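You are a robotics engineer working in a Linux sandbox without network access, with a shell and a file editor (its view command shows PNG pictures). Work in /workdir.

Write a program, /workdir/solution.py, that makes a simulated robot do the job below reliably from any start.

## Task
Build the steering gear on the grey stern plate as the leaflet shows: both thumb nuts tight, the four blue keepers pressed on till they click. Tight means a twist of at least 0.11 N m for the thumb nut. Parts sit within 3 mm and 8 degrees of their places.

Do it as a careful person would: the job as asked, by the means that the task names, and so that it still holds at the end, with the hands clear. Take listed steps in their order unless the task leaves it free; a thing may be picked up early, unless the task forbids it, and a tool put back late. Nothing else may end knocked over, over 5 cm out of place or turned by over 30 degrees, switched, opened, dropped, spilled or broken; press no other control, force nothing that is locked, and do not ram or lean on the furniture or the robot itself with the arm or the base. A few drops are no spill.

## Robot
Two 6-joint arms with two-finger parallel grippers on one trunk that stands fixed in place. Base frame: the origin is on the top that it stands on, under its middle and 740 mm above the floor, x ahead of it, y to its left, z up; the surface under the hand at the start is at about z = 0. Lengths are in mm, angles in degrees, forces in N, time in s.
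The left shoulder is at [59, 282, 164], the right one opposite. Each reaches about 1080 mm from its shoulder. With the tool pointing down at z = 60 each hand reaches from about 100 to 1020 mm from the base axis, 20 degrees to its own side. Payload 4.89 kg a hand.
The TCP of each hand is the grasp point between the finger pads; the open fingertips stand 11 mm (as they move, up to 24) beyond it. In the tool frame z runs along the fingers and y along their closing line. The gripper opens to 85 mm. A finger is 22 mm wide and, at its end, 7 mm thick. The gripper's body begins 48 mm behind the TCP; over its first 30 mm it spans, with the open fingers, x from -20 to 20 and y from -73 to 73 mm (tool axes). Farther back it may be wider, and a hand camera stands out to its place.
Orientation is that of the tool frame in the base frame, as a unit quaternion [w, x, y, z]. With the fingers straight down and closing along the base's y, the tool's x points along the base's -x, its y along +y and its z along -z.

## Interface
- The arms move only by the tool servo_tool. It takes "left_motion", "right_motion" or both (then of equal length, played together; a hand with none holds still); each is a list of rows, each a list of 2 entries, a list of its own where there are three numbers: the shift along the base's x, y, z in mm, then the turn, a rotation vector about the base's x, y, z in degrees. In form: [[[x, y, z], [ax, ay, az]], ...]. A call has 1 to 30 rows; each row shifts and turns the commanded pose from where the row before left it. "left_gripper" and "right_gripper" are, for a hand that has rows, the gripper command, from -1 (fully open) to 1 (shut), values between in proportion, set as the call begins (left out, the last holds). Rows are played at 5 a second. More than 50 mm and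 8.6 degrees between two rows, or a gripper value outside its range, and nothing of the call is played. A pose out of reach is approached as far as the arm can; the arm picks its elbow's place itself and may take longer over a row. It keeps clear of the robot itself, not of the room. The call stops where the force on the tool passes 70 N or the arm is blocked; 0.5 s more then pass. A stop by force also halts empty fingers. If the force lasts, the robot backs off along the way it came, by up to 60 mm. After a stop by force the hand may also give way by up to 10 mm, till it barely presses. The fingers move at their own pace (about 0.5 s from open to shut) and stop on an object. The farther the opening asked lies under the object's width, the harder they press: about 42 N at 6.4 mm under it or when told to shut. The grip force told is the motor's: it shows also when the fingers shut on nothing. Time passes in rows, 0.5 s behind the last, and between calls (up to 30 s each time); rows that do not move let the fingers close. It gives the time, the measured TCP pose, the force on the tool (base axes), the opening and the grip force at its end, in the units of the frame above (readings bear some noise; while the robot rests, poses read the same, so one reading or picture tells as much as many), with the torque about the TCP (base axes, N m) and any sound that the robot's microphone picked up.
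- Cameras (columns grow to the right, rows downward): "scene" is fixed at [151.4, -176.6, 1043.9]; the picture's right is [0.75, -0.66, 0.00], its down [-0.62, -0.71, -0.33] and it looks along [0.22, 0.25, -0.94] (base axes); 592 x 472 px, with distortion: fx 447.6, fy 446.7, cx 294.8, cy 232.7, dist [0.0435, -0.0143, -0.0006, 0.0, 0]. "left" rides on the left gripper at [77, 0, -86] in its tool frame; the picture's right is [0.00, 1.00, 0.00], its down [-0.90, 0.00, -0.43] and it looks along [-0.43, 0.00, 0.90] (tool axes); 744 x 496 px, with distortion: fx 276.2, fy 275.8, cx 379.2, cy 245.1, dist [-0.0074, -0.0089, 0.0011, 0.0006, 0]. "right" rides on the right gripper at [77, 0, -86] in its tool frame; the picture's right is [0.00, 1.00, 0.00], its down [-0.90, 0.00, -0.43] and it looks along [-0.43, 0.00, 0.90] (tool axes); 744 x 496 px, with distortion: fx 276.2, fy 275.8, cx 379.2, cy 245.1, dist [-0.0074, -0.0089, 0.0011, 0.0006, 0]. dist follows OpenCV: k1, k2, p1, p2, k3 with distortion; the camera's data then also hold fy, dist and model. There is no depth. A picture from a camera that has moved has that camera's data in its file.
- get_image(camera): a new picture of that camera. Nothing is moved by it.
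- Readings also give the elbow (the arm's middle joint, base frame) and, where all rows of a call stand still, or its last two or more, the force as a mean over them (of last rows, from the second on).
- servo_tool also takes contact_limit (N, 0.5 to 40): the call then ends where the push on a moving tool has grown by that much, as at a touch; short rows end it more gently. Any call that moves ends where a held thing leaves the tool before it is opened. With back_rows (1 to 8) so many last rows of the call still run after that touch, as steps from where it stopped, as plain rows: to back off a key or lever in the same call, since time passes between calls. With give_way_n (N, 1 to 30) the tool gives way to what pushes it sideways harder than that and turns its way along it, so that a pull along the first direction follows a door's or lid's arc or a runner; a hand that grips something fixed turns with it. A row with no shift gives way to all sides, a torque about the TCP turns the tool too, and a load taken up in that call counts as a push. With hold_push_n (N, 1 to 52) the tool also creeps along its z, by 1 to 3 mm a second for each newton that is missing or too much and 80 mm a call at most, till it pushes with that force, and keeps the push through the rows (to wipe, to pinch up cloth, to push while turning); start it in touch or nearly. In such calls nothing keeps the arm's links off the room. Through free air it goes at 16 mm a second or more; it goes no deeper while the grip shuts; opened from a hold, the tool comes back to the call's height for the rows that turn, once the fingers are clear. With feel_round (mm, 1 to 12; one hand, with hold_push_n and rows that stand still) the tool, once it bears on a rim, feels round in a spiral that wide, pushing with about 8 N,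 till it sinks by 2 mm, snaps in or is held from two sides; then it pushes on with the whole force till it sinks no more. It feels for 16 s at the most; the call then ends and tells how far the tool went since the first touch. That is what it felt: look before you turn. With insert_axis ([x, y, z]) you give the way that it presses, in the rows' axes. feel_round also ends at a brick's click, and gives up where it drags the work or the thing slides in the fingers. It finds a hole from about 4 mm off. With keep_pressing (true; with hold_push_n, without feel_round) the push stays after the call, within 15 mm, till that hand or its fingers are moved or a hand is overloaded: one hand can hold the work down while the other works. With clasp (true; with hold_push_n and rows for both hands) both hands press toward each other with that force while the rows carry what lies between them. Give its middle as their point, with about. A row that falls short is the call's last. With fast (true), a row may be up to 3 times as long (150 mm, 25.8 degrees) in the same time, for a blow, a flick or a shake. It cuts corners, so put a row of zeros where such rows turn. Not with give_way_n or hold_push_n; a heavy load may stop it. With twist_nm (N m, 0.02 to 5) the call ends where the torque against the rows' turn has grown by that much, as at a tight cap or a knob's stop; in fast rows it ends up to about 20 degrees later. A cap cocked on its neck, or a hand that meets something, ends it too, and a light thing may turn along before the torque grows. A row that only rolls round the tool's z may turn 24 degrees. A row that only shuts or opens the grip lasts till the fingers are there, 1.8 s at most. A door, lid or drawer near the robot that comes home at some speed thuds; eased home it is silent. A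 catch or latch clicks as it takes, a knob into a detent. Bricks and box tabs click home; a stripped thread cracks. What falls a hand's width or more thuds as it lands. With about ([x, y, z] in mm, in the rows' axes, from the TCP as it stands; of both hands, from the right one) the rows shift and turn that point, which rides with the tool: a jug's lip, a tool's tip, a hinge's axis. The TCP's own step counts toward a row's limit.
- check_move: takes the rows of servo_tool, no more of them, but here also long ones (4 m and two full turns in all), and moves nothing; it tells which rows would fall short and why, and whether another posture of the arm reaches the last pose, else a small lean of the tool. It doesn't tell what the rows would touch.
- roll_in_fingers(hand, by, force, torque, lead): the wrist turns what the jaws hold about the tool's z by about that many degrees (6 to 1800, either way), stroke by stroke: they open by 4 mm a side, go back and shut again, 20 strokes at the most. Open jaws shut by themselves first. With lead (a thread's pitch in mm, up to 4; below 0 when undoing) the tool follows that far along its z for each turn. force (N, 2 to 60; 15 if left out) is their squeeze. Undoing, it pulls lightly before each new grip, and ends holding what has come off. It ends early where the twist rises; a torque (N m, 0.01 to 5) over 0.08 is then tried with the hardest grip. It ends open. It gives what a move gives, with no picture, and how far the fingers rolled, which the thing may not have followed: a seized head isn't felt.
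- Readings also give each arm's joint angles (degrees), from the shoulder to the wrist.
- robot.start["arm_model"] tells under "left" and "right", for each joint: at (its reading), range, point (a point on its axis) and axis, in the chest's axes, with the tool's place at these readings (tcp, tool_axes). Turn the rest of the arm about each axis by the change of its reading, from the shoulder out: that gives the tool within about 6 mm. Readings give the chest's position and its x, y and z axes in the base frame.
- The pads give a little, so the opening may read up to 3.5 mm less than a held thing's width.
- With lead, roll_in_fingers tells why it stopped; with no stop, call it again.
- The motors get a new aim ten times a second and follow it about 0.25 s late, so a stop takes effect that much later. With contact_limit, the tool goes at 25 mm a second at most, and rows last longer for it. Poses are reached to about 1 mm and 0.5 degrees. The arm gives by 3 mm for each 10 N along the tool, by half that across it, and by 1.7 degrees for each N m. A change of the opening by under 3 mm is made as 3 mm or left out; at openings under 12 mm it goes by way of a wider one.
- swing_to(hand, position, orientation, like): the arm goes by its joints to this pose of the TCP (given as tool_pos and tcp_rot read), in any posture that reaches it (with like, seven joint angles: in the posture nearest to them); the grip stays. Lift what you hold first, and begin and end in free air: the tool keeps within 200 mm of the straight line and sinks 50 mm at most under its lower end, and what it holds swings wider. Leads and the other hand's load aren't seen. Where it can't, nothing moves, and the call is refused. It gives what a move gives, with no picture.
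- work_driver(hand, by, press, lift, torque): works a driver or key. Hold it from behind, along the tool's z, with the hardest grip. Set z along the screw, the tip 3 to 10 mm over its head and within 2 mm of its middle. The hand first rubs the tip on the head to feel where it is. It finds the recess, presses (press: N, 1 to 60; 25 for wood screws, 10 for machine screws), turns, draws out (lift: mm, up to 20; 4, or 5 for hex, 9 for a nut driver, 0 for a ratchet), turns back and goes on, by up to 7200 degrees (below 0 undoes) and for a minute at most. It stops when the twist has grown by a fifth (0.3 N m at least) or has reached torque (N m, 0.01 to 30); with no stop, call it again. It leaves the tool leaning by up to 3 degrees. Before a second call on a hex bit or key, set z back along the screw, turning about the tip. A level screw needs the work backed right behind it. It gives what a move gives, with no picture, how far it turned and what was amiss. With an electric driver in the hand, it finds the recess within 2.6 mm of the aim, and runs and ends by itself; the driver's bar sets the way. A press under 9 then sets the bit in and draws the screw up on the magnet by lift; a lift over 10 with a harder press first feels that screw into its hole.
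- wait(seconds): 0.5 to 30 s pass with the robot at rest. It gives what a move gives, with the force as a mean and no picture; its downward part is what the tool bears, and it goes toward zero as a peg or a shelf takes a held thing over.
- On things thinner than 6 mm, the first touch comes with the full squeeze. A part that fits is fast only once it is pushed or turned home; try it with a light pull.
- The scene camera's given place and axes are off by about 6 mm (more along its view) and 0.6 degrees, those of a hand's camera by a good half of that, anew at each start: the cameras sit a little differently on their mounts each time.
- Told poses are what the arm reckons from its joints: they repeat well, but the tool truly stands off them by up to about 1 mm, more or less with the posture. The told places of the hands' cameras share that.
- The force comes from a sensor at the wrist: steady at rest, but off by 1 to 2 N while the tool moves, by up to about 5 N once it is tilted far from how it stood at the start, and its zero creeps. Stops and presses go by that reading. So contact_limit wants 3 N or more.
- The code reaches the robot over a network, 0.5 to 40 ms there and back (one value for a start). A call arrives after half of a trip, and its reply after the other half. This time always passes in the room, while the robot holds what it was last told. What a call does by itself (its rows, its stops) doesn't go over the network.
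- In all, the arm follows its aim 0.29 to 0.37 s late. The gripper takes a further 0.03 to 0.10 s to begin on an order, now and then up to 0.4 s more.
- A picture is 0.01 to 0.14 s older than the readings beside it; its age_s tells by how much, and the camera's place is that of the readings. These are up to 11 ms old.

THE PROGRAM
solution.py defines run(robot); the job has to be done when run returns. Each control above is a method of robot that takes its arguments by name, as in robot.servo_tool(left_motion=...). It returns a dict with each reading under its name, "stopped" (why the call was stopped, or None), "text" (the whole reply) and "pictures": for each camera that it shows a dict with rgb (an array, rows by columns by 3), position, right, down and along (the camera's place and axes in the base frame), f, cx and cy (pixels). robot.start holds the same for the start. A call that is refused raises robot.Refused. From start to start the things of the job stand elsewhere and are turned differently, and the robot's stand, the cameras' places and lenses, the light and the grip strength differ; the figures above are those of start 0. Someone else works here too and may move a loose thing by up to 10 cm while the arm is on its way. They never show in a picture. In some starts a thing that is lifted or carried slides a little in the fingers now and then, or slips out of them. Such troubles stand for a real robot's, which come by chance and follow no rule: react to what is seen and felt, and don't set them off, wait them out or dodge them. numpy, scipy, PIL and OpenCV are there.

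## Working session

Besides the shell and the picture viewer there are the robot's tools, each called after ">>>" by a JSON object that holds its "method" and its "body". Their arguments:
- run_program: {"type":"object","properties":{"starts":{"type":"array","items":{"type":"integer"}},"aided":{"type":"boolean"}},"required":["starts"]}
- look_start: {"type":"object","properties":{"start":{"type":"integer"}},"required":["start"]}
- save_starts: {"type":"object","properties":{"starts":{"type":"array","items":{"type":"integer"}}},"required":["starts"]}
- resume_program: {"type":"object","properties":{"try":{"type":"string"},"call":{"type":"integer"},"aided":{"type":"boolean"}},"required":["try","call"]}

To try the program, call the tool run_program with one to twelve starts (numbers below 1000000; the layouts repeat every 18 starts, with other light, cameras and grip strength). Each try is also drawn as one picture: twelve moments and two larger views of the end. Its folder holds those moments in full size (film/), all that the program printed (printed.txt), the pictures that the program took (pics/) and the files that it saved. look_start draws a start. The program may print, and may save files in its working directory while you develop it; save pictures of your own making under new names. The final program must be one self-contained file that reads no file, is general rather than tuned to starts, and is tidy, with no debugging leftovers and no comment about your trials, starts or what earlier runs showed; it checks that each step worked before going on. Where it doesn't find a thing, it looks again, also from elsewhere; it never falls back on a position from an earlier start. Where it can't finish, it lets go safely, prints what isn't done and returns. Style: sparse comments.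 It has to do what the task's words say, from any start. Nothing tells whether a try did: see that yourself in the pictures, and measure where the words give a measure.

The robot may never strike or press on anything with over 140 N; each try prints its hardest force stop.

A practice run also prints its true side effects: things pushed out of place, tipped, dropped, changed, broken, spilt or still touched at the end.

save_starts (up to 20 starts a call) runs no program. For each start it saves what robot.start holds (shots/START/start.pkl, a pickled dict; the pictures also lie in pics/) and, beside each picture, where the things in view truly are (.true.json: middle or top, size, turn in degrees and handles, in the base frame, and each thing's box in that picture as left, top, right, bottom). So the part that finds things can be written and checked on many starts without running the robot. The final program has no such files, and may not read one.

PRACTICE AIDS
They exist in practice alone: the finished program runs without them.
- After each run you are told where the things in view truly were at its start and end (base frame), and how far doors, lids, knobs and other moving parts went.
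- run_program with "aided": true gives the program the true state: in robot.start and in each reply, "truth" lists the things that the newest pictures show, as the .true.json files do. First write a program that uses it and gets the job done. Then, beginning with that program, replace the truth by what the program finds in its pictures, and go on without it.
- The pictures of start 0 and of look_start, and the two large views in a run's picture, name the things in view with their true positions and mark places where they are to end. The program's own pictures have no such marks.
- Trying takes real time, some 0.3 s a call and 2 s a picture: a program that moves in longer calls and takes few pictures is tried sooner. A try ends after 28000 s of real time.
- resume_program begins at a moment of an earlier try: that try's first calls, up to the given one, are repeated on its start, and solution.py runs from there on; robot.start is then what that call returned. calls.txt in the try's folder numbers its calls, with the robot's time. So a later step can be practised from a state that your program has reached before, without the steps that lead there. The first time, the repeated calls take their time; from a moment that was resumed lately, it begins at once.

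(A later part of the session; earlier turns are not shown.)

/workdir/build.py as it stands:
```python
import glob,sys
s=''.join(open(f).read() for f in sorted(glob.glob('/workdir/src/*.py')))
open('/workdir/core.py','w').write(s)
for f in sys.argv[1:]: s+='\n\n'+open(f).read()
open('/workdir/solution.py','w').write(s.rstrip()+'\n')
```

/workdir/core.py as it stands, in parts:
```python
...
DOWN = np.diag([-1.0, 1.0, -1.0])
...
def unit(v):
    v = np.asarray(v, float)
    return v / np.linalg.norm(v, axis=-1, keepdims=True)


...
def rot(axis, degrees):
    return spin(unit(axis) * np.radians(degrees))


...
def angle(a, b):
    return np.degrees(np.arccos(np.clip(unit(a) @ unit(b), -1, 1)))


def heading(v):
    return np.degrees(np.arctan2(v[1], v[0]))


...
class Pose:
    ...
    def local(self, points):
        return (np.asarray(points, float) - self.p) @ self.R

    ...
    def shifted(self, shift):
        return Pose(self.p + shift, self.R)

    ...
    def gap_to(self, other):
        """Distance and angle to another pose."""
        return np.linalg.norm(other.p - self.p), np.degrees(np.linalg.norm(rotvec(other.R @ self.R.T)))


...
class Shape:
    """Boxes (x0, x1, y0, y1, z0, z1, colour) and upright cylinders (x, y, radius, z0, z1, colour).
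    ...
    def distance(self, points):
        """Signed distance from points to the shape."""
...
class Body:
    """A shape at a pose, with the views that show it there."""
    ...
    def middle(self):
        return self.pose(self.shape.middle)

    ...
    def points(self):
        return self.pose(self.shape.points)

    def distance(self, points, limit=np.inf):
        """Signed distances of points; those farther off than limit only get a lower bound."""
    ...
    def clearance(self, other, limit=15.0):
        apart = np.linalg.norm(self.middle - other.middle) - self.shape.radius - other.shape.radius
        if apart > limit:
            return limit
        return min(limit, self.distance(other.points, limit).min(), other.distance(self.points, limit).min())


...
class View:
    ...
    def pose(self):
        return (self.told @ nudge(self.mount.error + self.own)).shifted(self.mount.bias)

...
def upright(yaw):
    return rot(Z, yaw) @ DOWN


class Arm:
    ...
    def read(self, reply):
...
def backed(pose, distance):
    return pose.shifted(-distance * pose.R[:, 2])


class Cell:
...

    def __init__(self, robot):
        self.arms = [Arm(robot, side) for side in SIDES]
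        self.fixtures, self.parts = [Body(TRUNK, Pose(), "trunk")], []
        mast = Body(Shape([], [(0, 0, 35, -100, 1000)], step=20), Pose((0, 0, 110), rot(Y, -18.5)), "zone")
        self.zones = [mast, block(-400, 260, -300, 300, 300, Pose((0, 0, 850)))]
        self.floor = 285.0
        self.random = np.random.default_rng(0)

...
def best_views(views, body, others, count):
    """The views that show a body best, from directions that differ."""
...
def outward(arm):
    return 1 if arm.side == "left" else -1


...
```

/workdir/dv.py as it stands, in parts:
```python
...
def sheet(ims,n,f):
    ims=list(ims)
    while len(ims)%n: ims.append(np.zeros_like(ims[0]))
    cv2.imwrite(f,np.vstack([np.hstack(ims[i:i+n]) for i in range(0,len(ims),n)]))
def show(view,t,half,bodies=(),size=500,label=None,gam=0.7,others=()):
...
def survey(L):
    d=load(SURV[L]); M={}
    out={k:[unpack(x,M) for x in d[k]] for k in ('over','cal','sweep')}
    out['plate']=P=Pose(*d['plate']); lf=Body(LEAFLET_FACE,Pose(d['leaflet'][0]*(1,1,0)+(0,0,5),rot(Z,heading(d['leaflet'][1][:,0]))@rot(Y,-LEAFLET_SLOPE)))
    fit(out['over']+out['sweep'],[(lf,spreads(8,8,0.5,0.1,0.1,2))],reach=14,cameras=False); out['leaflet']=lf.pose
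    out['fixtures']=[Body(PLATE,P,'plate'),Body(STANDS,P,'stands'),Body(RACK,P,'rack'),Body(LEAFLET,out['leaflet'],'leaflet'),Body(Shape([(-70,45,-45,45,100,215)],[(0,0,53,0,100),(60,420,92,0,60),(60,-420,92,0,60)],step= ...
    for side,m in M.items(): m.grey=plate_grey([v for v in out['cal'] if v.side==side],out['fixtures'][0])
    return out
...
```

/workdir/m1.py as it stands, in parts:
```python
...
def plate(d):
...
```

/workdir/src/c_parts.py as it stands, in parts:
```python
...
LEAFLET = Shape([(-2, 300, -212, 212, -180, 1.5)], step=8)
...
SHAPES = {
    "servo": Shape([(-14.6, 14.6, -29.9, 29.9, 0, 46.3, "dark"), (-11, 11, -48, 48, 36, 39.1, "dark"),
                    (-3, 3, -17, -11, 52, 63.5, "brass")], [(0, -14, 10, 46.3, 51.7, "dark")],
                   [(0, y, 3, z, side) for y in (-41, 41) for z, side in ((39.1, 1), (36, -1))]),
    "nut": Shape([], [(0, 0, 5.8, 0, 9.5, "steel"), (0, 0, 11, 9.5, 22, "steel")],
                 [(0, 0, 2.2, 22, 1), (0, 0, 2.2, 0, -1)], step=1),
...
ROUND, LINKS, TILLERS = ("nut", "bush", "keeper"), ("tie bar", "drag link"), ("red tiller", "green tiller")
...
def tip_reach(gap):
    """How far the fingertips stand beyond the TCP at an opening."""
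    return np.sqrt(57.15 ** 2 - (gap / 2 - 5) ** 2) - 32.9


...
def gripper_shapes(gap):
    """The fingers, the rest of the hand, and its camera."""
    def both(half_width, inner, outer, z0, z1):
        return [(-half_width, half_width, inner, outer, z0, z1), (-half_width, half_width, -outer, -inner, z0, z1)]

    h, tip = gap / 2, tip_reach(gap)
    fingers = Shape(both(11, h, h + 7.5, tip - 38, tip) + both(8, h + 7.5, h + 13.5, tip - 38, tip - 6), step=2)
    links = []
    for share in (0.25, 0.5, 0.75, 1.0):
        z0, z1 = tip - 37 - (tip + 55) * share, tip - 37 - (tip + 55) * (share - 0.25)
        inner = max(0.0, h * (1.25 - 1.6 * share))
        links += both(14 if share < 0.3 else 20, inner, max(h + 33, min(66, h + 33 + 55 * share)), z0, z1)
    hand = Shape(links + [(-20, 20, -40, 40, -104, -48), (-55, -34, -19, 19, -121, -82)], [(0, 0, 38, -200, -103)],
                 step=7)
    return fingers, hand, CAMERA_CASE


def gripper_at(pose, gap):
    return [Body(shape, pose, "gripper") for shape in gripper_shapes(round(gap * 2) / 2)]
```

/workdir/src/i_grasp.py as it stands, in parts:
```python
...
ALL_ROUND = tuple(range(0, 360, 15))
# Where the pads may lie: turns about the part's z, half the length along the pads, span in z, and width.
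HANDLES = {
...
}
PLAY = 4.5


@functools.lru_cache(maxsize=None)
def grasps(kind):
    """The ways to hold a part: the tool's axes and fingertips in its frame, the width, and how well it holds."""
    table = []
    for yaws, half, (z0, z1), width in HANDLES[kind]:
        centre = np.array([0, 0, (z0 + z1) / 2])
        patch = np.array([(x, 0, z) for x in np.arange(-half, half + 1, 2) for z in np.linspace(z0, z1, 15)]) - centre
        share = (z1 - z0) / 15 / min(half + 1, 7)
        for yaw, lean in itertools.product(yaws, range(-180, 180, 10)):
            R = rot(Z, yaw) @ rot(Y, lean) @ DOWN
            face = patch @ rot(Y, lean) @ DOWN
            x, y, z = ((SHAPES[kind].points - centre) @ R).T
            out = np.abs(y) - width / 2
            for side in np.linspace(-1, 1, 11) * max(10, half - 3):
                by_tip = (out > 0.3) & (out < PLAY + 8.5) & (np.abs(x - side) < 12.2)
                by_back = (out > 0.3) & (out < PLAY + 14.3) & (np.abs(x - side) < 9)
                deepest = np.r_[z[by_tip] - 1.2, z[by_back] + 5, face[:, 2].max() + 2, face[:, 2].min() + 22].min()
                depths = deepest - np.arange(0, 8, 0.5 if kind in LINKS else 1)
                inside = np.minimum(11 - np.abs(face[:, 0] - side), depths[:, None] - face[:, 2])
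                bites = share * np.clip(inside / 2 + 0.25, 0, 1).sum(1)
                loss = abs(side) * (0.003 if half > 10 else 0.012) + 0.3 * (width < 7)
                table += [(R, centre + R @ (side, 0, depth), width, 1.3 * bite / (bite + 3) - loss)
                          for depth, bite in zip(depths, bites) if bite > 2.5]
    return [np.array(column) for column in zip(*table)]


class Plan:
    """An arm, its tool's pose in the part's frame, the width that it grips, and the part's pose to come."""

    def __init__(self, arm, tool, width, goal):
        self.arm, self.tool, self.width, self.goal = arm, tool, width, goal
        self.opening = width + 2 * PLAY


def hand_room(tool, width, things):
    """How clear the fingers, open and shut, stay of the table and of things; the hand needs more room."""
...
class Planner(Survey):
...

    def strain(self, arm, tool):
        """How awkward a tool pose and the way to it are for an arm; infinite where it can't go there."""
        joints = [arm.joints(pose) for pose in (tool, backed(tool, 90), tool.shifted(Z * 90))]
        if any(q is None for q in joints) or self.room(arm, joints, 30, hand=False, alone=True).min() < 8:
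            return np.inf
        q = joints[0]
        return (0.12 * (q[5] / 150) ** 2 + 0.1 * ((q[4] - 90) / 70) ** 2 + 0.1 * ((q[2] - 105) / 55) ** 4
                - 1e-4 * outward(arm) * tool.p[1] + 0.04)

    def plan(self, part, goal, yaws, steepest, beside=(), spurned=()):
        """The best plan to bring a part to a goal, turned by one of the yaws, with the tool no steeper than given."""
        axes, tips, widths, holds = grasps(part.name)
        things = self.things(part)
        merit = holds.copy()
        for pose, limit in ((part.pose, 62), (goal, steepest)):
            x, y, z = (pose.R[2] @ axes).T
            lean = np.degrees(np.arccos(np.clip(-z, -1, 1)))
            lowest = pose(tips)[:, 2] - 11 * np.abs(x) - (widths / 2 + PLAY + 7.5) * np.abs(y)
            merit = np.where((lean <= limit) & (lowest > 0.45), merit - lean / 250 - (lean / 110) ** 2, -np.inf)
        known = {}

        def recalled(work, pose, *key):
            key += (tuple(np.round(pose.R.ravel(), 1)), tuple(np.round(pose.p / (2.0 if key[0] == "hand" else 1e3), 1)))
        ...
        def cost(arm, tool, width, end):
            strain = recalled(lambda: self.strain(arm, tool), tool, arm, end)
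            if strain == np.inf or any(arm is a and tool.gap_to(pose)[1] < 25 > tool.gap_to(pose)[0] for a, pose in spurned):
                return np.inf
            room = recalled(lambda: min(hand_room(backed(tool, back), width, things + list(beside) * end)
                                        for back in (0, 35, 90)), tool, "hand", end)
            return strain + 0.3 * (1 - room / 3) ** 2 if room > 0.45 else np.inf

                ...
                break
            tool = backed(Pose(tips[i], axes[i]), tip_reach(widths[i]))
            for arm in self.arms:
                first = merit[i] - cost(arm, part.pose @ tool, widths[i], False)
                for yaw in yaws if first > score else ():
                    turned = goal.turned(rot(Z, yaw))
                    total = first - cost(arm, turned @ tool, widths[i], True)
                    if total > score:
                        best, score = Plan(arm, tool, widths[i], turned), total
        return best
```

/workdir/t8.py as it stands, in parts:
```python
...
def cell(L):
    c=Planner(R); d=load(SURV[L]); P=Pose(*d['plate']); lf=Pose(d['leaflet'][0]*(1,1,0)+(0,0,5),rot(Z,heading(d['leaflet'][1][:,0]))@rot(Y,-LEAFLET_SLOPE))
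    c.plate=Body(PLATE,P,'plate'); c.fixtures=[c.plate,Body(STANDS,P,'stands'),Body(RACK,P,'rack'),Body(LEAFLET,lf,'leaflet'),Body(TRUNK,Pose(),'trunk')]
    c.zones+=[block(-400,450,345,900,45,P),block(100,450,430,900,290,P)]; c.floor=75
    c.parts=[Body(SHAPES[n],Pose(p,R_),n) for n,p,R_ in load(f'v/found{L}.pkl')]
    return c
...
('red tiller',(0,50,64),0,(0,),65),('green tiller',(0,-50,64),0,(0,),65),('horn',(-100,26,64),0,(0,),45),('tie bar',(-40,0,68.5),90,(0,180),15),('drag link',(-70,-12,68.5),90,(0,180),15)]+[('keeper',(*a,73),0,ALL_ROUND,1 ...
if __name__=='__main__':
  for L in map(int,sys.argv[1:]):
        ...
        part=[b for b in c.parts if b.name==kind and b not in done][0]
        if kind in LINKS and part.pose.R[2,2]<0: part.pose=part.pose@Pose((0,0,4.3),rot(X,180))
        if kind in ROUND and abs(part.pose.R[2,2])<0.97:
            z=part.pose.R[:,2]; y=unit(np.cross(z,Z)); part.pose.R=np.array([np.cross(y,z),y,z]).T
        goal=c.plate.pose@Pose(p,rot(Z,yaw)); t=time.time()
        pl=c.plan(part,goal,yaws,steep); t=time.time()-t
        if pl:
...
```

```bash
cd /workdir; python3 - <<'E'
p='/workdir/src/c_parts.py'; s=open(p).read()
old=s[s.index("    links = []\n"):s.index("    hand = Shape(links")]
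s=s.replace(old,'''    links = both(12, h, h + 25, tip - 44, tip - 37)
    for back in (56, 68, 80, 92, 104):
        outer = np.interp(back, (54, 90), (h + 32, max(68, h + 31)))
        links += both(20, max(0.0, h * (110 - back) / 70 - 8), outer, tip - back, tip - back + 12)
''')
open(p,'w').write(s)

p='/workdir/src/i_grasp.py'; s=open(p).read()
s=s.replace('''PLAY = 4.5
''','''PLAY = 4.5
# How a part may be laid down to be gripped anew: the better ways first.
RESTS = {kind: [np.eye(3), rot(Y, 90), rot(Y, -90)] for kind in ("servo", *ROUND)}
RESTS.update({kind: [rot(X, 90), rot(X, -90)] for kind in TILLERS}, horn=[np.eye(3), rot(X, 90), rot(X, -90)])
RESTS.update({kind: [np.eye(3)] for kind in LINKS})
''')
s=s.replace('''    def __init__(self, arm, tool, width, goal):
        self.arm, self.tool, self.width, self.goal = arm, tool, width, goal
''','''    def __init__(self, arm, tool, width, goal, score):
        self.arm, self.tool, self.width, self.goal, self.score = arm, tool, width, goal, score
''')
s=s.replace("Plan(arm, tool, widths[i], turned), total","Plan(arm, tool, widths[i], turned, total), total")
s=s.replace('''    def plan(self, part, goal, yaws, steepest, beside=(), spurned=()):
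        """The best plan to bring a part to a goal, turned by one of the yaws, with the tool no steeper than given."""
        axes, tips, widths, holds = grasps(part.name)
        things = self.things(part)
        merit = holds.copy()
''','''    def plan(self, part, goal, yaws, steepest, things):
        """The best plan to bring a part to a goal, turned by one of the yaws, with the tool leaning no more than given."""
        axes, tips, widths, holds = grasps(part.name)
        merit = np.where((steepest > 5) | (np.hypot(*tips.T[:2]) < 0.1), holds, -np.inf)
''')
s=s.replace('''any(arm is a and tool.gap_to(pose)[1] < 25 > tool.gap_to(pose)[0] for a, pose in spurned):''','''any(arm is a and max(tool.gap_to(pose)) < 25 for a, pose in self.spurned):''')
s=s.replace('''width, things + list(beside) * end)
                                        for back in (0, 35, 90)), tool, "hand", end)''','''width, things) for back in (0, 35, 90)),
                            tool, "hand", end)''')
s=s.replace('''    def strain(self, arm, tool):''','''    def __init__(self, robot):
        super().__init__(robot)
        self.spurned = []

    def strain(self, arm, tool):''')
s+='''
    def free_spots(self, part):
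        """Places on the mat with room all round, the best first."""
        spots = np.array([(x, y, 0.0) for x in range(220, 520, 15) for y in range(-300, 300, 15)])
        spots = spots[np.abs(self.plate.pose.local(spots)[:, 1] + 80) < 300]
        room = np.min([thing.distance(spots + Z * 8) for thing in self.things(part) + self.zones], axis=0)
        merit = np.minimum(room, 55 + part.shape.radius) - 0.03 * np.linalg.norm(spots - self.plate.pose.p, axis=1)
        for _ in range(3):
            spot = spots[merit.argmax()]
            yield spot
            merit[np.linalg.norm(spots - spot, axis=1) < 120] = -np.inf

    def resting(self, part, R, spot):
        """The pose of a part that lies turned like this with its middle over a spot."""
        return Pose(spot - R @ part.shape.middle * (1, 1, 0) - Z * (part.shape.points @ R[2]).min(), R)

    def plan_stopover(self, part, onward):
        """A plan to lay a part down so that the plan onward(part) can be made from there, or failing that, on its side."""
        things, fallback = self.things(part), None
        for spot, R in itertools.product(self.free_spots(part), RESTS[part.name]):
            rest = self.resting(part, R, spot)
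            above = rest.shifted(Z * 3)
            plan = self.plan(part, above, range(0, 360, 60), 55, things)
            if not plan:
                continue
            if R is not RESTS[part.name][0] and part.name not in TILLERS:
                fallback = fallback or plan
                continue
            plans = []
            for yaw in range(0, 360, 90 if part.name in ROUND else 30):
                turned = self.resting(part, rot(Z, yaw) @ R, spot)
                second = onward(Body(part.shape, turned, part.name))
                first = second and self.plan(part, turned.shifted(Z * 3), ALL_ROUND if part.name in ROUND else (0,), 55, things)
                if first:
                    plans.append((first.score + 2 * second.score, first))
            if plans:
                return max(plans, key=lambda pair: pair[0])[1]
        return fallback
'''
open(p,'w').write(s)

p='/workdir/t8.py'; s=open(p).read()
old=s[s.index("        pl=c.plan(part"):]
s=s.replace(old,'''        on=lambda b: c.plan(b,goal,yaws,steep,c.things(part))
        pl=on(part); st_=''
        for k in range(3):
            if pl: break
            p1=c.plan_stopover(part,on)
            if not p1: break
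            a,b=part.pose@p1.tool,p1.goal@p1.tool
            st_+=f"[stop {p1.arm.side[0]} {angle(a.R[:,2],-Z):.0f}/{angle(b.R[:,2],-Z):.0f} s{p1.score:.2f} r{hand_room(a,p1.width,c.things(part)):.1f} at {p1.goal.p.round()}]"
            part.pose=p1.goal.shifted(-Z*3); norm(part); pl=on(part)
        t=time.time()-t
        if pl:
            a,b=part.pose@pl.tool,pl.goal@pl.tool; tip=pl.tool((0,0,tip_reach(pl.width)))
            if st_ or kind in TILLERS or t>8: out.append(f"{kind[:4]}{st_} {pl.arm.side[0]} {angle(a.R[:,2],-Z):.0f}/{angle(b.R[:,2],-Z):.0f} s{pl.score:.2f} {t:.0f}s")
        else: out.append(f"**{kind}{st_} NONE {t:.0f}s**")
        part.pose=goal; done.append(part)
    print('L',L,' | '.join(out),flush=True)
''')
old=s[s.index("        if kind in LINKS and part.pose.R[2,2]<0"):s.index("        goal=c.plate")]
s=s.replace(old,"        norm(part)\n")
s=s.replace("if __name__",'''def norm(part):
    kind=part.name
    if kind in LINKS and part.pose.R[2,2]<0: part.pose=part.pose@Pose((0,0,4.3),rot(X,180))
    if kind in ROUND and abs(part.pose.R[2,2])<0.97:
        z=part.pose.R[:,2]; y=unit(np.cross(z,Z)); part.pose.R=np.array([np.cross(y,z),y,z]).T
if __name__''')
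open(p,'w').write(s)
E
python3 build.py; export OMP_NUM_THREADS=1; (python3 t8.py 0 1 2 3 4 5 6 7 8 > o1.txt &  python3 t8.py 9 10 11 12 13 14 15 16 17 > o2.txt; wait); cat o1.txt o2.txt
```

```text
L 0 red  l 31/60 s-0.31 1s | gree r 60/30 s-0.12 1s
L 1 red [stop r 9/10 s0.61 r3.0 at [ 521. -212.   11.]] r 60/30 s-0.06 3s | gree r 49/40 s-0.14 0s
L 2 red  r 42/50 s-0.34 0s | gree r 60/30 s-0.00 0s
L 3 bush[stop r 32/50 s0.10 r2.8 at [ 340. -240.    3.]] l 0/0 s0.74 40s | red [stop r 3/0 s0.80 r3.0 at [ 332. -250.   11.]] r 60/30 s-0.04 2s | gree r 49/40 s-0.08 0s
L 4 red  l 52/30 s0.18 0s | gree r 59/30 s-0.02 0s
L 5 red [stop l 20/0 s0.27 r2.1 at [ 207. -239.   11.]] r 60/30 s-0.05 4s | gree r 42/50 s-0.25 0s
L 6 red  l 51/40 s-0.09 0s | gree l 50/40 s-0.02 0s
L 7 nut[stop l 38/50 s0.08 r2.4 at [ 340. -240.    3.]] r 0/0 s0.90 12s | bush r 1/0 s0.71 11s | bush l 0/0 s0.78 9s | red  l 40/50 s-0.27 0s | gree r 10/10 s0.82 1s
L 8 red  l 50/40 s-0.02 0s | gree[stop r 20/0 s0.46 r3.0 at [ 437. -335.   11.]] r 60/30 s0.07 5s
L 9 red  l 42/50 s-0.41 1s | gree l 50/40 s-0.08 1s
L 10 bush l 0/0 s0.78 9s | red  l 41/50 s-0.20 0s | gree l 42/50 s-0.41 0s
L 11 red  l 40/50 s-0.34 1s | gree r 49/40 s-0.13 0s | horn[stop r 0/0 s0.95 r3.0 at [ 347. -242.    3.]] r 0/0 s0.89 11s
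L 12 red [stop l 21/0 s0.27 r1.8 at [ 242. -235.   11.]] r 60/30 s-0.05 5s | gree r 40/50 s-0.16 0s
L 13 red [stop r 2/0 s0.82 r3.0 at [ 377. -250.   11.]] r 60/30 s-0.04 3s | gree l 38/50 s-0.20 0s
L 14 red [stop r 2/0 s0.75 r1.8 at [ 476. -242.   11.]] r 60/30 s-0.05 3s | gree[stop r 3/0 s0.50 r3.0 at [ 493. -259.   11.]] r 60/30 s-0.04 7s
L 15 **bush[stop r 60/30 s-0.04 r2.4 at [431. 195.  12.]][stop l 0/0 s0.91 r3.0 at [459. 195.  12.]][stop l 0/0 s0.94 r3.0 at [459. 195.  12.]] NONE 2s** | red [stop l 6/10 s0.32 r2.5 at [ 312. -284.   11.]] r 60/30 s-0.04 7s | gree[stop l 11/25 s0.46 r2.5 at [ 348. -274.   11.]] r 60/30 s-0.01 2s
L 16 bush r 1/0 s0.70 8s | red  l 42/50 s-0.41 0s | gree r 40/50 s-0.11 0s
L 17 bush l 0/0 s0.70 9s | bush r 0/0 s0.70 10s | red  l 61/30 s0.01 0s | **green tiller NONE 4s** | **keeper NONE 7s**
```

```bash
cd /workdir; python3 - <<'E'
p='/workdir/src/i_grasp.py'; s=open(p).read()
old=s[s.index("# Where the pads may lie"):s.index("PLAY = 4.5")]
s=s.replace(old,'''ROUNDABOUT = [rot(Z, yaw) for yaw in ALL_ROUND]
ACROSS, ALONG, FLAT = ROUNDABOUT[::12], ROUNDABOUT[6::12], [rot(X, 90), rot(X, -90)]
# Where the pads may lie: a middle, axes whose y is the closing line, half the length and height, and the width.
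HANDLES = {
    "servo": [((0, 0, 30), ALONG, 20, 16, 29.5), ((0, 0, 18), ACROSS, 14, 16, 60)],
    "nut": [((0, 0, 15.7), ROUNDABOUT, 0, 6.2, 22)],
    "bush": [((0, 0, 23), ROUNDABOUT, 0, 4.6, 19)],
    "keeper": [((0, 0, 6.4), ROUNDABOUT, 0, 6.2, 14)],
    "horn": [((0, 0, 7), ACROSS + ALONG, 8, 7, 16.2)],
    **{kind: [((0, 0, 8.9), ROUNDABOUT, 0, 8.9, 16), ((0, 0, -12), ALONG, 0, 8, 6), ((-x, 0, 2.2), FLAT, 20, 5.8, 4.5)]
       for kind, x in zip(TILLERS, (24, 34))},
    **{kind: [((0, 0, 2.15), ACROSS, 28, 2.15, 9)] for kind in LINKS},
}
''')
old=s[s.index("    for yaws, half, (z0, z1), width in"):s.index("            x, y, z = ((SHAPES")]
s=s.replace(old,'''    for centre, frames, half, height, width in HANDLES[kind]:
        patch = np.array([(x, 0, z) for x in np.arange(-half, half + 1, 2) for z in np.linspace(-height, height, 15)])
        share = height / 7.5 / min(half + 1, 7)
        for frame, lean in itertools.product(frames, range(-180, 180, 10)):
            R = frame @ rot(Y, lean) @ DOWN
            face = patch @ rot(Y, lean) @ DOWN
''')
old=s[s.index("    def plan_stopover"):]
s=s.replace(old,'''    def plan_stopover(self, part, onward):
        """A plan to lay a part down where onward(part) gives a plan, or else from where it can be stood upright."""
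        things = self.things(part)

        def laying(body, R, spot, yaws):
            return self.plan(body, self.resting(part, R, spot).shifted(Z * 3), yaws, 55, things)

        best = RESTS[part.name][:2 if part.name in TILLERS else 1]
        for rests in (best, RESTS[part.name][len(best):]):
            for spot, R in itertools.product(self.free_spots(part), rests):
                plans = []
                for yaw in range(0, 360, 30) if laying(part, R, spot, ALL_ROUND[::3]) else ():
                    lain = squared(Body(part.shape, self.resting(part, rot(Z, yaw) @ R, spot), part.name))
                    first = laying(part, rot(Z, yaw) @ R, spot, (0,))
                    second = first and (onward(lain) if rests is best else laying(lain, best[0], spot, ALL_ROUND[::3]))
                    if second:
                        plans.append((first.score + 2 * second.score, first))
                if plans:
                    return max(plans, key=lambda pair: pair[0])[1]
        return None
''')
s=s.replace('''class Plan:''','''def squared(part):
    """The part, with its frame put the way that suits its handles where its symmetry leaves a choice."""
    z = part.pose.R[:, 2]
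    if part.name in LINKS and z[2] < 0:
        part.pose = part.pose @ Pose((0, 0, 4.3), rot(X, 180))
    if part.name in ROUND and abs(z[2]) < 0.97:
        y = unit(np.cross(z, Z))
        part.pose = Pose(part.pose.p, np.array([np.cross(y, z), y, z]).T)
    return part


class Plan:''')
open(p,'w').write(s)
p='/workdir/t8.py'; s=open(p).read()
s=s[:s.index("def norm")]+"norm=squared\n"+s[s.index("if __name__"):]
open(p,'w').write(s)
E
python3 build.py; export OMP_NUM_THREADS=1; (python3 t8.py 3 7 11 > o1.txt &  python3 t8.py 15 17 > o2.txt; wait); cat o1.txt o2.txt; python3 - <<'E'
from t8 import *
c=cell(17); b=[b for b in c.parts if b.pose.p[0]>600][0]; lf=c.fixtures[3]
print(lf.pose.p,heading(lf.pose.R[:,0]),lf.pose.local(b.pose.p),b.clearance(lf,100))
s=survey(17); print(s['leaflet'].p)
vs=best_views(s['sweep']+s['cal']+s['over'],b,[],3)
sheet([show(v,b.middle,90,[Body(LEAFLET,s['leaflet']),b],size=400) for v in vs],3,'v/a.png')
E
```

```text
L 3 bush[stop r 32/50 s0.08 r2.9 at [ 340. -240.    3.]] r 0/0 s0.75 179s | red [stop r 3/0 s0.80 r3.0 at [ 332. -250.   11.]] r 60/30 s-0.04 6s | gree r 49/40 s-0.08 1s
L 7 nut[stop l 38/50 s0.08 r2.4 at [ 340. -240.    3.]] r 0/0 s0.90 18s | red  l 40/50 s-0.27 0s | gree r 10/10 s0.82 1s
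L 11 red  l 40/50 s-0.34 1s | gree r 49/40 s-0.13 0s | horn[stop r 0/0 s0.95 r3.0 at [ 347. -242.    3.]] r 0/0 s0.89 11s
L 15 bush[stop r 60/30 s-0.20 r2.5 at [459. 195.  12.]] r 52/40 s-0.57 17s | red [stop l 6/10 s0.45 r2.5 at [ 312. -284.   11.]] r 60/30 s-0.04 28s | gree[stop l 11/25 s0.46 r2.5 at [ 348. -274.   11.]] r 60/30 s-0.01 10s
L 17 bush l 0/0 s0.78 11s | bush r 0/0 s0.69 10s | red  l 61/30 s0.01 0s | gree[stop r 15/20 s0.11 r0.9 at [ 194. -277.   11.]] r 60/30 s-0.01 52s | **keeper NONE 7s**
[551.23  16.79   5.  ] -2.61059758112795 [ 25.37 253.98 -53.67] 35.14242959895023
[549.57  16.1    4.94]
```

View /workdir/v/a.png

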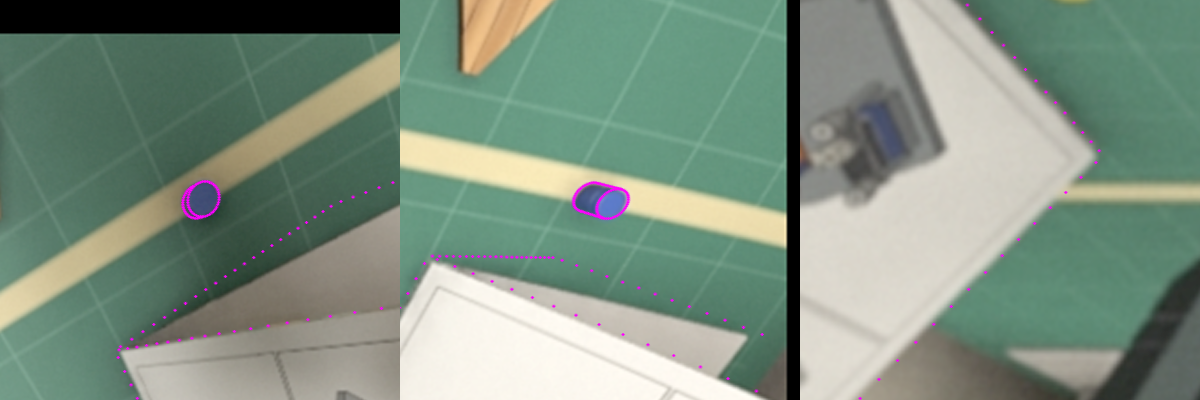

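```bash
cd /workdir; cat > src/i_grasp.py <<'E'


# ---------------------------------------------------------------- grasps

ALL_ROUND = tuple(range(0, 360, 15))
ROUNDABOUT = [rot(Z, yaw) for yaw in ALL_ROUND]
ACROSS, ALONG, FLAT = ROUNDABOUT[::12], ROUNDABOUT[6::12], [rot(X, 90), rot(X, -90)]
# Where the pads may lie: a middle, axes whose y is the closing line, half the length and height, and the width.
HANDLES = {
    "servo": [((0, 0, 33), ALONG, 20, 12, 29.5), ((0, 0, 18), ACROSS, 14, 16, 60)],
    "nut": [((0, 0, 16.2), ROUNDABOUT, 0, 5.7, 22)],
    "bush": [((0, 0, 24), ROUNDABOUT, 0, 3.7, 19)],
    "keeper": [((0, 0, 7.6), ROUNDABOUT, 0, 5, 14)],
    "horn": [((0, 0, 8), ACROSS + ALONG, 8, 6, 16.2)],
    **{kind: [((0, 0, 8.9), ROUNDABOUT, 0, 8.9, 16), ((0, 0, -12), ALONG, 0, 8, 6), ((-x, 0, 2.2), FLAT, 20, 5.8, 4.5)]
       for kind, x in zip(TILLERS, (24, 34))},
    **{kind: [((0, 0, 2.15), ACROSS, 28, 2.15, 9)] for kind in LINKS},
}
PLAY = 4.5
# How a part is best laid down to be gripped anew, and how else.
RESTS = {
    **{kind: ([np.eye(3)], [rot(Y, 90), rot(Y, -90)]) for kind in ("servo", *ROUND)},
    **{kind: ([np.eye(3)], []) for kind in LINKS}, **{kind: (FLAT, []) for kind in TILLERS}, "horn": ([np.eye(3)], FLAT),
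}


@functools.lru_cache(maxsize=None)
def grasps(kind):
    """The ways to hold a part: the tool's axes and a width, with places for the fingertips and how well each holds."""
    table = []
    for centre, frames, half, height, width in HANDLES[kind]:
        patch = np.array([(x, 0, z) for x in np.arange(-half, half + 1, 2) for z in np.linspace(-height, height, 15)])
        for frame, lean in itertools.product(frames, range(-180, 180, 10)):
            R = frame @ rot(Y, lean) @ DOWN
            face = patch @ rot(Y, lean) @ DOWN
            x, y, z = ((SHAPES[kind].points - centre) @ R).T
            out = np.abs(y) - width / 2
            tips, holds = [], []
            for side in np.linspace(-1, 1, 11) * max(10, half - 3):
                by_tip = (out > 0.3) & (out < PLAY + 8.5) & (np.abs(x - side) < 12.2)
                by_back = (out > 0.3) & (out < PLAY + 14.3) & (np.abs(x - side) < 9)
                deepest = np.r_[z[by_tip] - 1.2, z[by_back] + 5, face[:, 2].max() + 1, face[:, 2].min() + 22].min()
                depths = deepest - np.arange(0, 8, 0.5 if kind in LINKS else 1)
                inside = np.minimum(11 - np.abs(face[:, 0] - side), depths[:, None] - face[:, 2])
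                bites = np.clip(inside / 2 + 0.25, 0, 1).sum(1) * height / 7.5 / min(half + 1, 7)
                loss = abs(side) * (0.003 if half > 10 else 0.012) + 0.3 * (width < 7)
                tips += [centre + R @ (side, 0, depth) for depth in depths[bites > 2.5]]
                holds += [1.3 * bite / (bite + 3) - loss for bite in bites[bites > 2.5]]
            if tips:
                order = np.argsort(holds)[::-1]
                table.append((R, width, np.array(tips)[order], np.array(holds)[order]))
    return table


def squared(part):
    """The part, with its frame put the way that suits its handles where its symmetry leaves a choice."""
    z = part.pose.R[:, 2]
    if part.name in LINKS and z[2] < 0:
        part.pose = part.pose @ Pose((0, 0, 4.3), rot(X, 180))
    if part.name in ROUND and abs(z[2]) < 0.97:
        y = unit(np.cross(z, Z))
        part.pose = Pose(part.pose.p, np.array([np.cross(y, z), y, z]).T)
    return part


@functools.lru_cache(maxsize=None)
def finger_sweep(width):
    """The space that the fingers sweep as they shut on a width."""
    boxes, tip = [], tip_reach(width)
    for half, outer, end in ((11, 7.5, tip), (8, 13.5, tip - 6)):
        boxes += [(-half, half, *sorted((side * width / 2, side * (width / 2 + PLAY + outer))), tip - 38, end)
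                  for side in (1, -1)]
    return Shape(boxes, step=3)


def leeway(body, things, limit):
    near = [thing for thing in things if thing.distance(body.middle[None], 0)[0] < body.shape.radius + limit]
    return min([limit, body.points[:, 2].min() + 1] + [body.clearance(thing, limit) for thing in near])


def finger_room(tool, width, things):
    return leeway(Body(finger_sweep(width), tool), things, 3.0)


def hand_room(tool, width, things):
    """The hand's least clearance at a grasp and on its way there."""
    bodies = gripper_at(tool, width + 2 * PLAY)[1:]
    for back in (30, 60, 90):
        bodies += gripper_at(backed(tool, back), width + 2 * PLAY)
    return min(leeway(body, things, 10.0) for body in bodies)


class Plan:
    """An arm, its tool's pose in the part's frame, the width that it grips, and the part's pose to come."""

    def __init__(self, arm, tool, width, goal, score):
        self.arm, self.tool, self.width, self.goal, self.score = arm, tool, width, goal, score
        self.opening = width + 2 * PLAY


class Planner(Survey):
    """Chooses an arm and a grasp that serve both where a part lies and where it is to go."""

    def __init__(self, robot):
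        super().__init__(robot)
        self.spurned, self.costs = [], {}

    def strain(self, arm, tool):
        """How awkward a tool pose and the way to it are for an arm; infinite where it can't go there."""
        joints = [arm.joints(pose) for pose in (tool, backed(tool, 90), tool.shifted(Z * 90))]
        if (any(q is None for q in joints) or self.room(arm, joints, 30, hand=False, alone=True).min() < 8
                or any(arm is tried and max(tool.gap_to(pose)) < 25 for tried, pose in self.spurned)):
            return np.inf
        q = joints[0]
        return (0.12 * (q[5] / 150) ** 2 + 0.1 * ((q[4] - 90) / 70) ** 2 + 0.1 * ((q[2] - 105) / 55) ** 4
                - 1e-4 * outward(arm) * tool.p[1] + 0.04)

    def cost(self, tool, width, things):
        """For each arm, what speaks against a tool pose, the fingers aside."""
        key = width, tuple(np.round(tool.R.ravel(), 1)), tuple(np.round(tool.p / 8))
        if key not in self.costs:
            costs = np.array([self.strain(arm, tool) for arm in self.arms])
            room = hand_room(tool, width, things) if costs.min() < np.inf else 0
            self.costs[key] = costs + (0.3 * (1 - room / 10) ** 2 if room > 2.5 else np.inf)
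        return self.costs[key]

    def plan(self, part, goal, yaws, steepest, things):
        """The best plan to bring a part to a goal, turned by one of the yaws, with the tool leaning no more than given."""
        def cramp(tool, width):
            room = finger_room(tool, width, things)
            return 0.3 * (1 - room / 3) ** 2 if room > 0.45 else np.inf

        options = []
        for R, width, tips, merits in grasps(part.name):
            fine = (steepest > 5) | (np.hypot(*tips.T[:2]) < 0.1)
            for pose, limit in ((part.pose, 62), (goal, steepest)):
                x, y, z = pose.R[2] @ R
                lean = np.degrees(np.arccos(np.clip(-z, -1, 1)))
                lowest = pose(tips)[:, 2] - 11 * abs(x) - (width / 2 + PLAY + 7.5) * abs(y)
                fine, merits = fine & (lean <= limit) & (lowest > 0.3), merits - lean / 250 - (lean / 110) ** 2
            if fine.any():
                options.append((merits[fine], [R, width, tips[fine] - tip_reach(width) * R[:, 2]]))
        best, bar = None, -np.inf
        goals = [goal.turned(rot(Z, yaw)) for yaw in yaws]
        for merits, (R, width, places) in sorted(options, key=lambda option: -option[0][0]):
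            if merits[0] < bar + 0.06:
                break
            costs = self.cost(part.pose @ Pose(places[0], R), width, things)
            if merits[0] - costs.min() <= bar:
                continue
            costs = costs + [self.cost(turned @ Pose(places[0], R), width, things) for turned in goals]
            ends = np.argsort(costs.min(1))[:4]
            for merit, place in zip(merits, places):
                tool = Pose(place, R)
                if merit - costs.min() <= bar:
                    break
                merit -= cramp(part.pose @ tool, width)
                for end in ends:
                    score = merit - costs[end].min()
                    score -= cramp(goals[end] @ tool, width) if score > bar else 0
                    if score > bar:
                        best, bar = Plan(self.arms[costs[end].argmin()], tool, width, goals[end], score), score + 0.01
            bar += 0.002
        return best

    def free_spots(self, part):
        """Places on the mat with room all round, the best first."""
        spots = np.array([(x, y, 0.0) for x in range(220, 520, 15) for y in range(-300, 300, 15)])
        spots = spots[np.abs(self.plate.pose.local(spots)[:, 1] + 80) < 300]
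        room = np.min([thing.distance(spots + Z * 8) for thing in self.things(part) + self.zones], axis=0)
        merit = np.minimum(room, 55 + part.shape.radius) - 0.03 * np.linalg.norm(spots - self.plate.pose.p, axis=1)
        for _ in range(3):
            spot = spots[merit.argmax()]
            yield spot
            merit[np.linalg.norm(spots - spot, axis=1) < 120] = -np.inf

    def plan_stopover(self, part, onward):
        """A plan to lay a part down where onward(part) gives a plan, or else from where it can be stood upright."""
        things = self.things(part)
        best, others = RESTS[part.name]

        def laying(body, R, spot, yaws):
            return self.plan(body, resting(part.shape, R, spot).shifted(Z * 3), yaws, 55, things)

        for rests in (best, others):
            for spot, R in itertools.product(self.free_spots(part), rests):
                anyhow = laying(part, R, spot, ALL_ROUND[::2])
                if anyhow and rests is best and part.name in ROUND:
                    return anyhow
                plans = []
                for turned in [turn @ R for turn in ROUNDABOUT[::2]] if anyhow else ():
                    lain = squared(Body(part.shape, resting(part.shape, turned, spot), part.name))
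                    first = laying(part, turned, spot, (0,))
                    second = first and (onward(lain) if rests is best else laying(lain, best[0], spot, ALL_ROUND[::2]))
                    if second:
                        plans.append((first.score + 2 * second.score, first))
                if plans:
                    return max(plans, key=lambda pair: pair[0])[1]
        return None


def resting(shape, R, spot):
    """The pose of a shape that lies on the table, turned like this, with its middle over a spot."""
    return Pose(spot - R @ shape.middle * (1, 1, 0) - Z * (shape.points @ R[2]).min(), R)
E
sed -i 's/hand_room(a,p1.width/finger_room(a,p1.width/; s/        on=lambda b/        c.costs={}; on=lambda b/; s/or t>8:/or t>4:/' t8.py
python3 build.py; export OMP_NUM_THREADS=1; (python3 t8.py 0 1 2 3 4 5 6 7 8 > o1.txt &  python3 t8.py 9 10 11 12 13 14 15 16 17 > o2.txt; wait); cat o1.txt o2.txt
```

```text
L 0 red  l 31/60 s-0.36 1s | gree r 50/40 s-0.09 1s
L 1 red [stop r 18/0 s0.59 r2.4 at [ 521. -212.   11.]] r 60/30 s-0.06 3s | gree r 49/40 s-0.12 0s
L 2 red  r 42/50 s-0.35 0s | gree r 60/30 s-0.01 0s
L 3 bush[stop r 34/50 s-0.22 r2.1 at [ 340. -240.    3.]] r 0/0 s0.76 1s | red [stop r 3/0 s0.74 r3.0 at [ 332. -250.   11.]] r 60/30 s-0.04 2s | gree r 49/40 s-0.14 0s
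L 4 red  l 52/30 s0.18 0s | gree r 59/30 s-0.02 0s
L 5 red [stop r 10/10 s0.43 r3.0 at [ 207. -239.   11.]] r 60/30 s-0.05 5s | gree r 42/50 s-0.22 0s
L 6 red  l 51/40 s-0.12 0s | gree l 50/40 s-0.02 0s
L 7 nut[stop l 38/50 s0.06 r2.7 at [ 340. -240.    3.]] l 0/0 s0.89 1s | red  l 40/50 s-0.28 0s | gree r 10/10 s0.82 0s
L 8 red  l 50/40 s-0.03 0s | gree[stop r 20/0 s0.54 r3.0 at [ 437. -335.   11.]] r 60/30 s0.07 4s
L 9 red  l 52/40 s-0.41 1s | gree l 50/40 s-0.09 1s
L 10 red  l 41/50 s-0.29 0s | gree l 42/50 s-0.44 0s
L 11 red  l 29/60 s-0.39 0s | gree r 39/50 s-0.30 0s | horn[stop r 0/0 s0.95 r3.0 at [ 347. -242.    3.]] r 0/0 s0.88 4s
L 12 red [stop l 21/0 s0.42 r2.3 at [ 231. -235.   11.]] r 60/30 s-0.05 4s | gree r 40/50 s-0.16 0s
L 13 red [stop r 2/0 s0.76 r3.0 at [ 377. -250.   11.]] r 60/30 s-0.04 2s | gree l 38/50 s-0.20 0s
L 14 red [stop r 2/0 s0.68 r2.8 at [ 476. -242.   11.]] r 60/30 s-0.05 3s | gree[stop r 3/0 s0.65 r3.0 at [ 437. -296.   11.]] r 50/40 s-0.06 3s
L 15 bush[stop r 60/30 s-0.28 r1.7 at [459. 195.  12.]] r 50/40 s-0.44 3s | red [stop r 6/10 s0.40 r2.5 at [ 345. -296.   11.]] r 60/30 s-0.04 3s | gree[stop l 11/25 s0.45 r2.2 at [ 348. -274.   11.]] r 60/30 s-0.01 3s
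L 16 serv[stop l 30/30 s0.65 r3.0 at [475.  75.   3.]] l 0/0 s1.10 1s | red  l 42/50 s-0.43 0s | gree r 50/40 s-0.09 0s
L 17 red  l 51/40 s-0.03 0s | gree[stop r 24/30 s-0.05 r1.4 at [ 194. -277.   11.]] r 60/30 s-0.01 7s | keep[stop l 32/30 s0.34 r2.4 at [490. 165.   3.]] l 0/0 s0.91 1s
```

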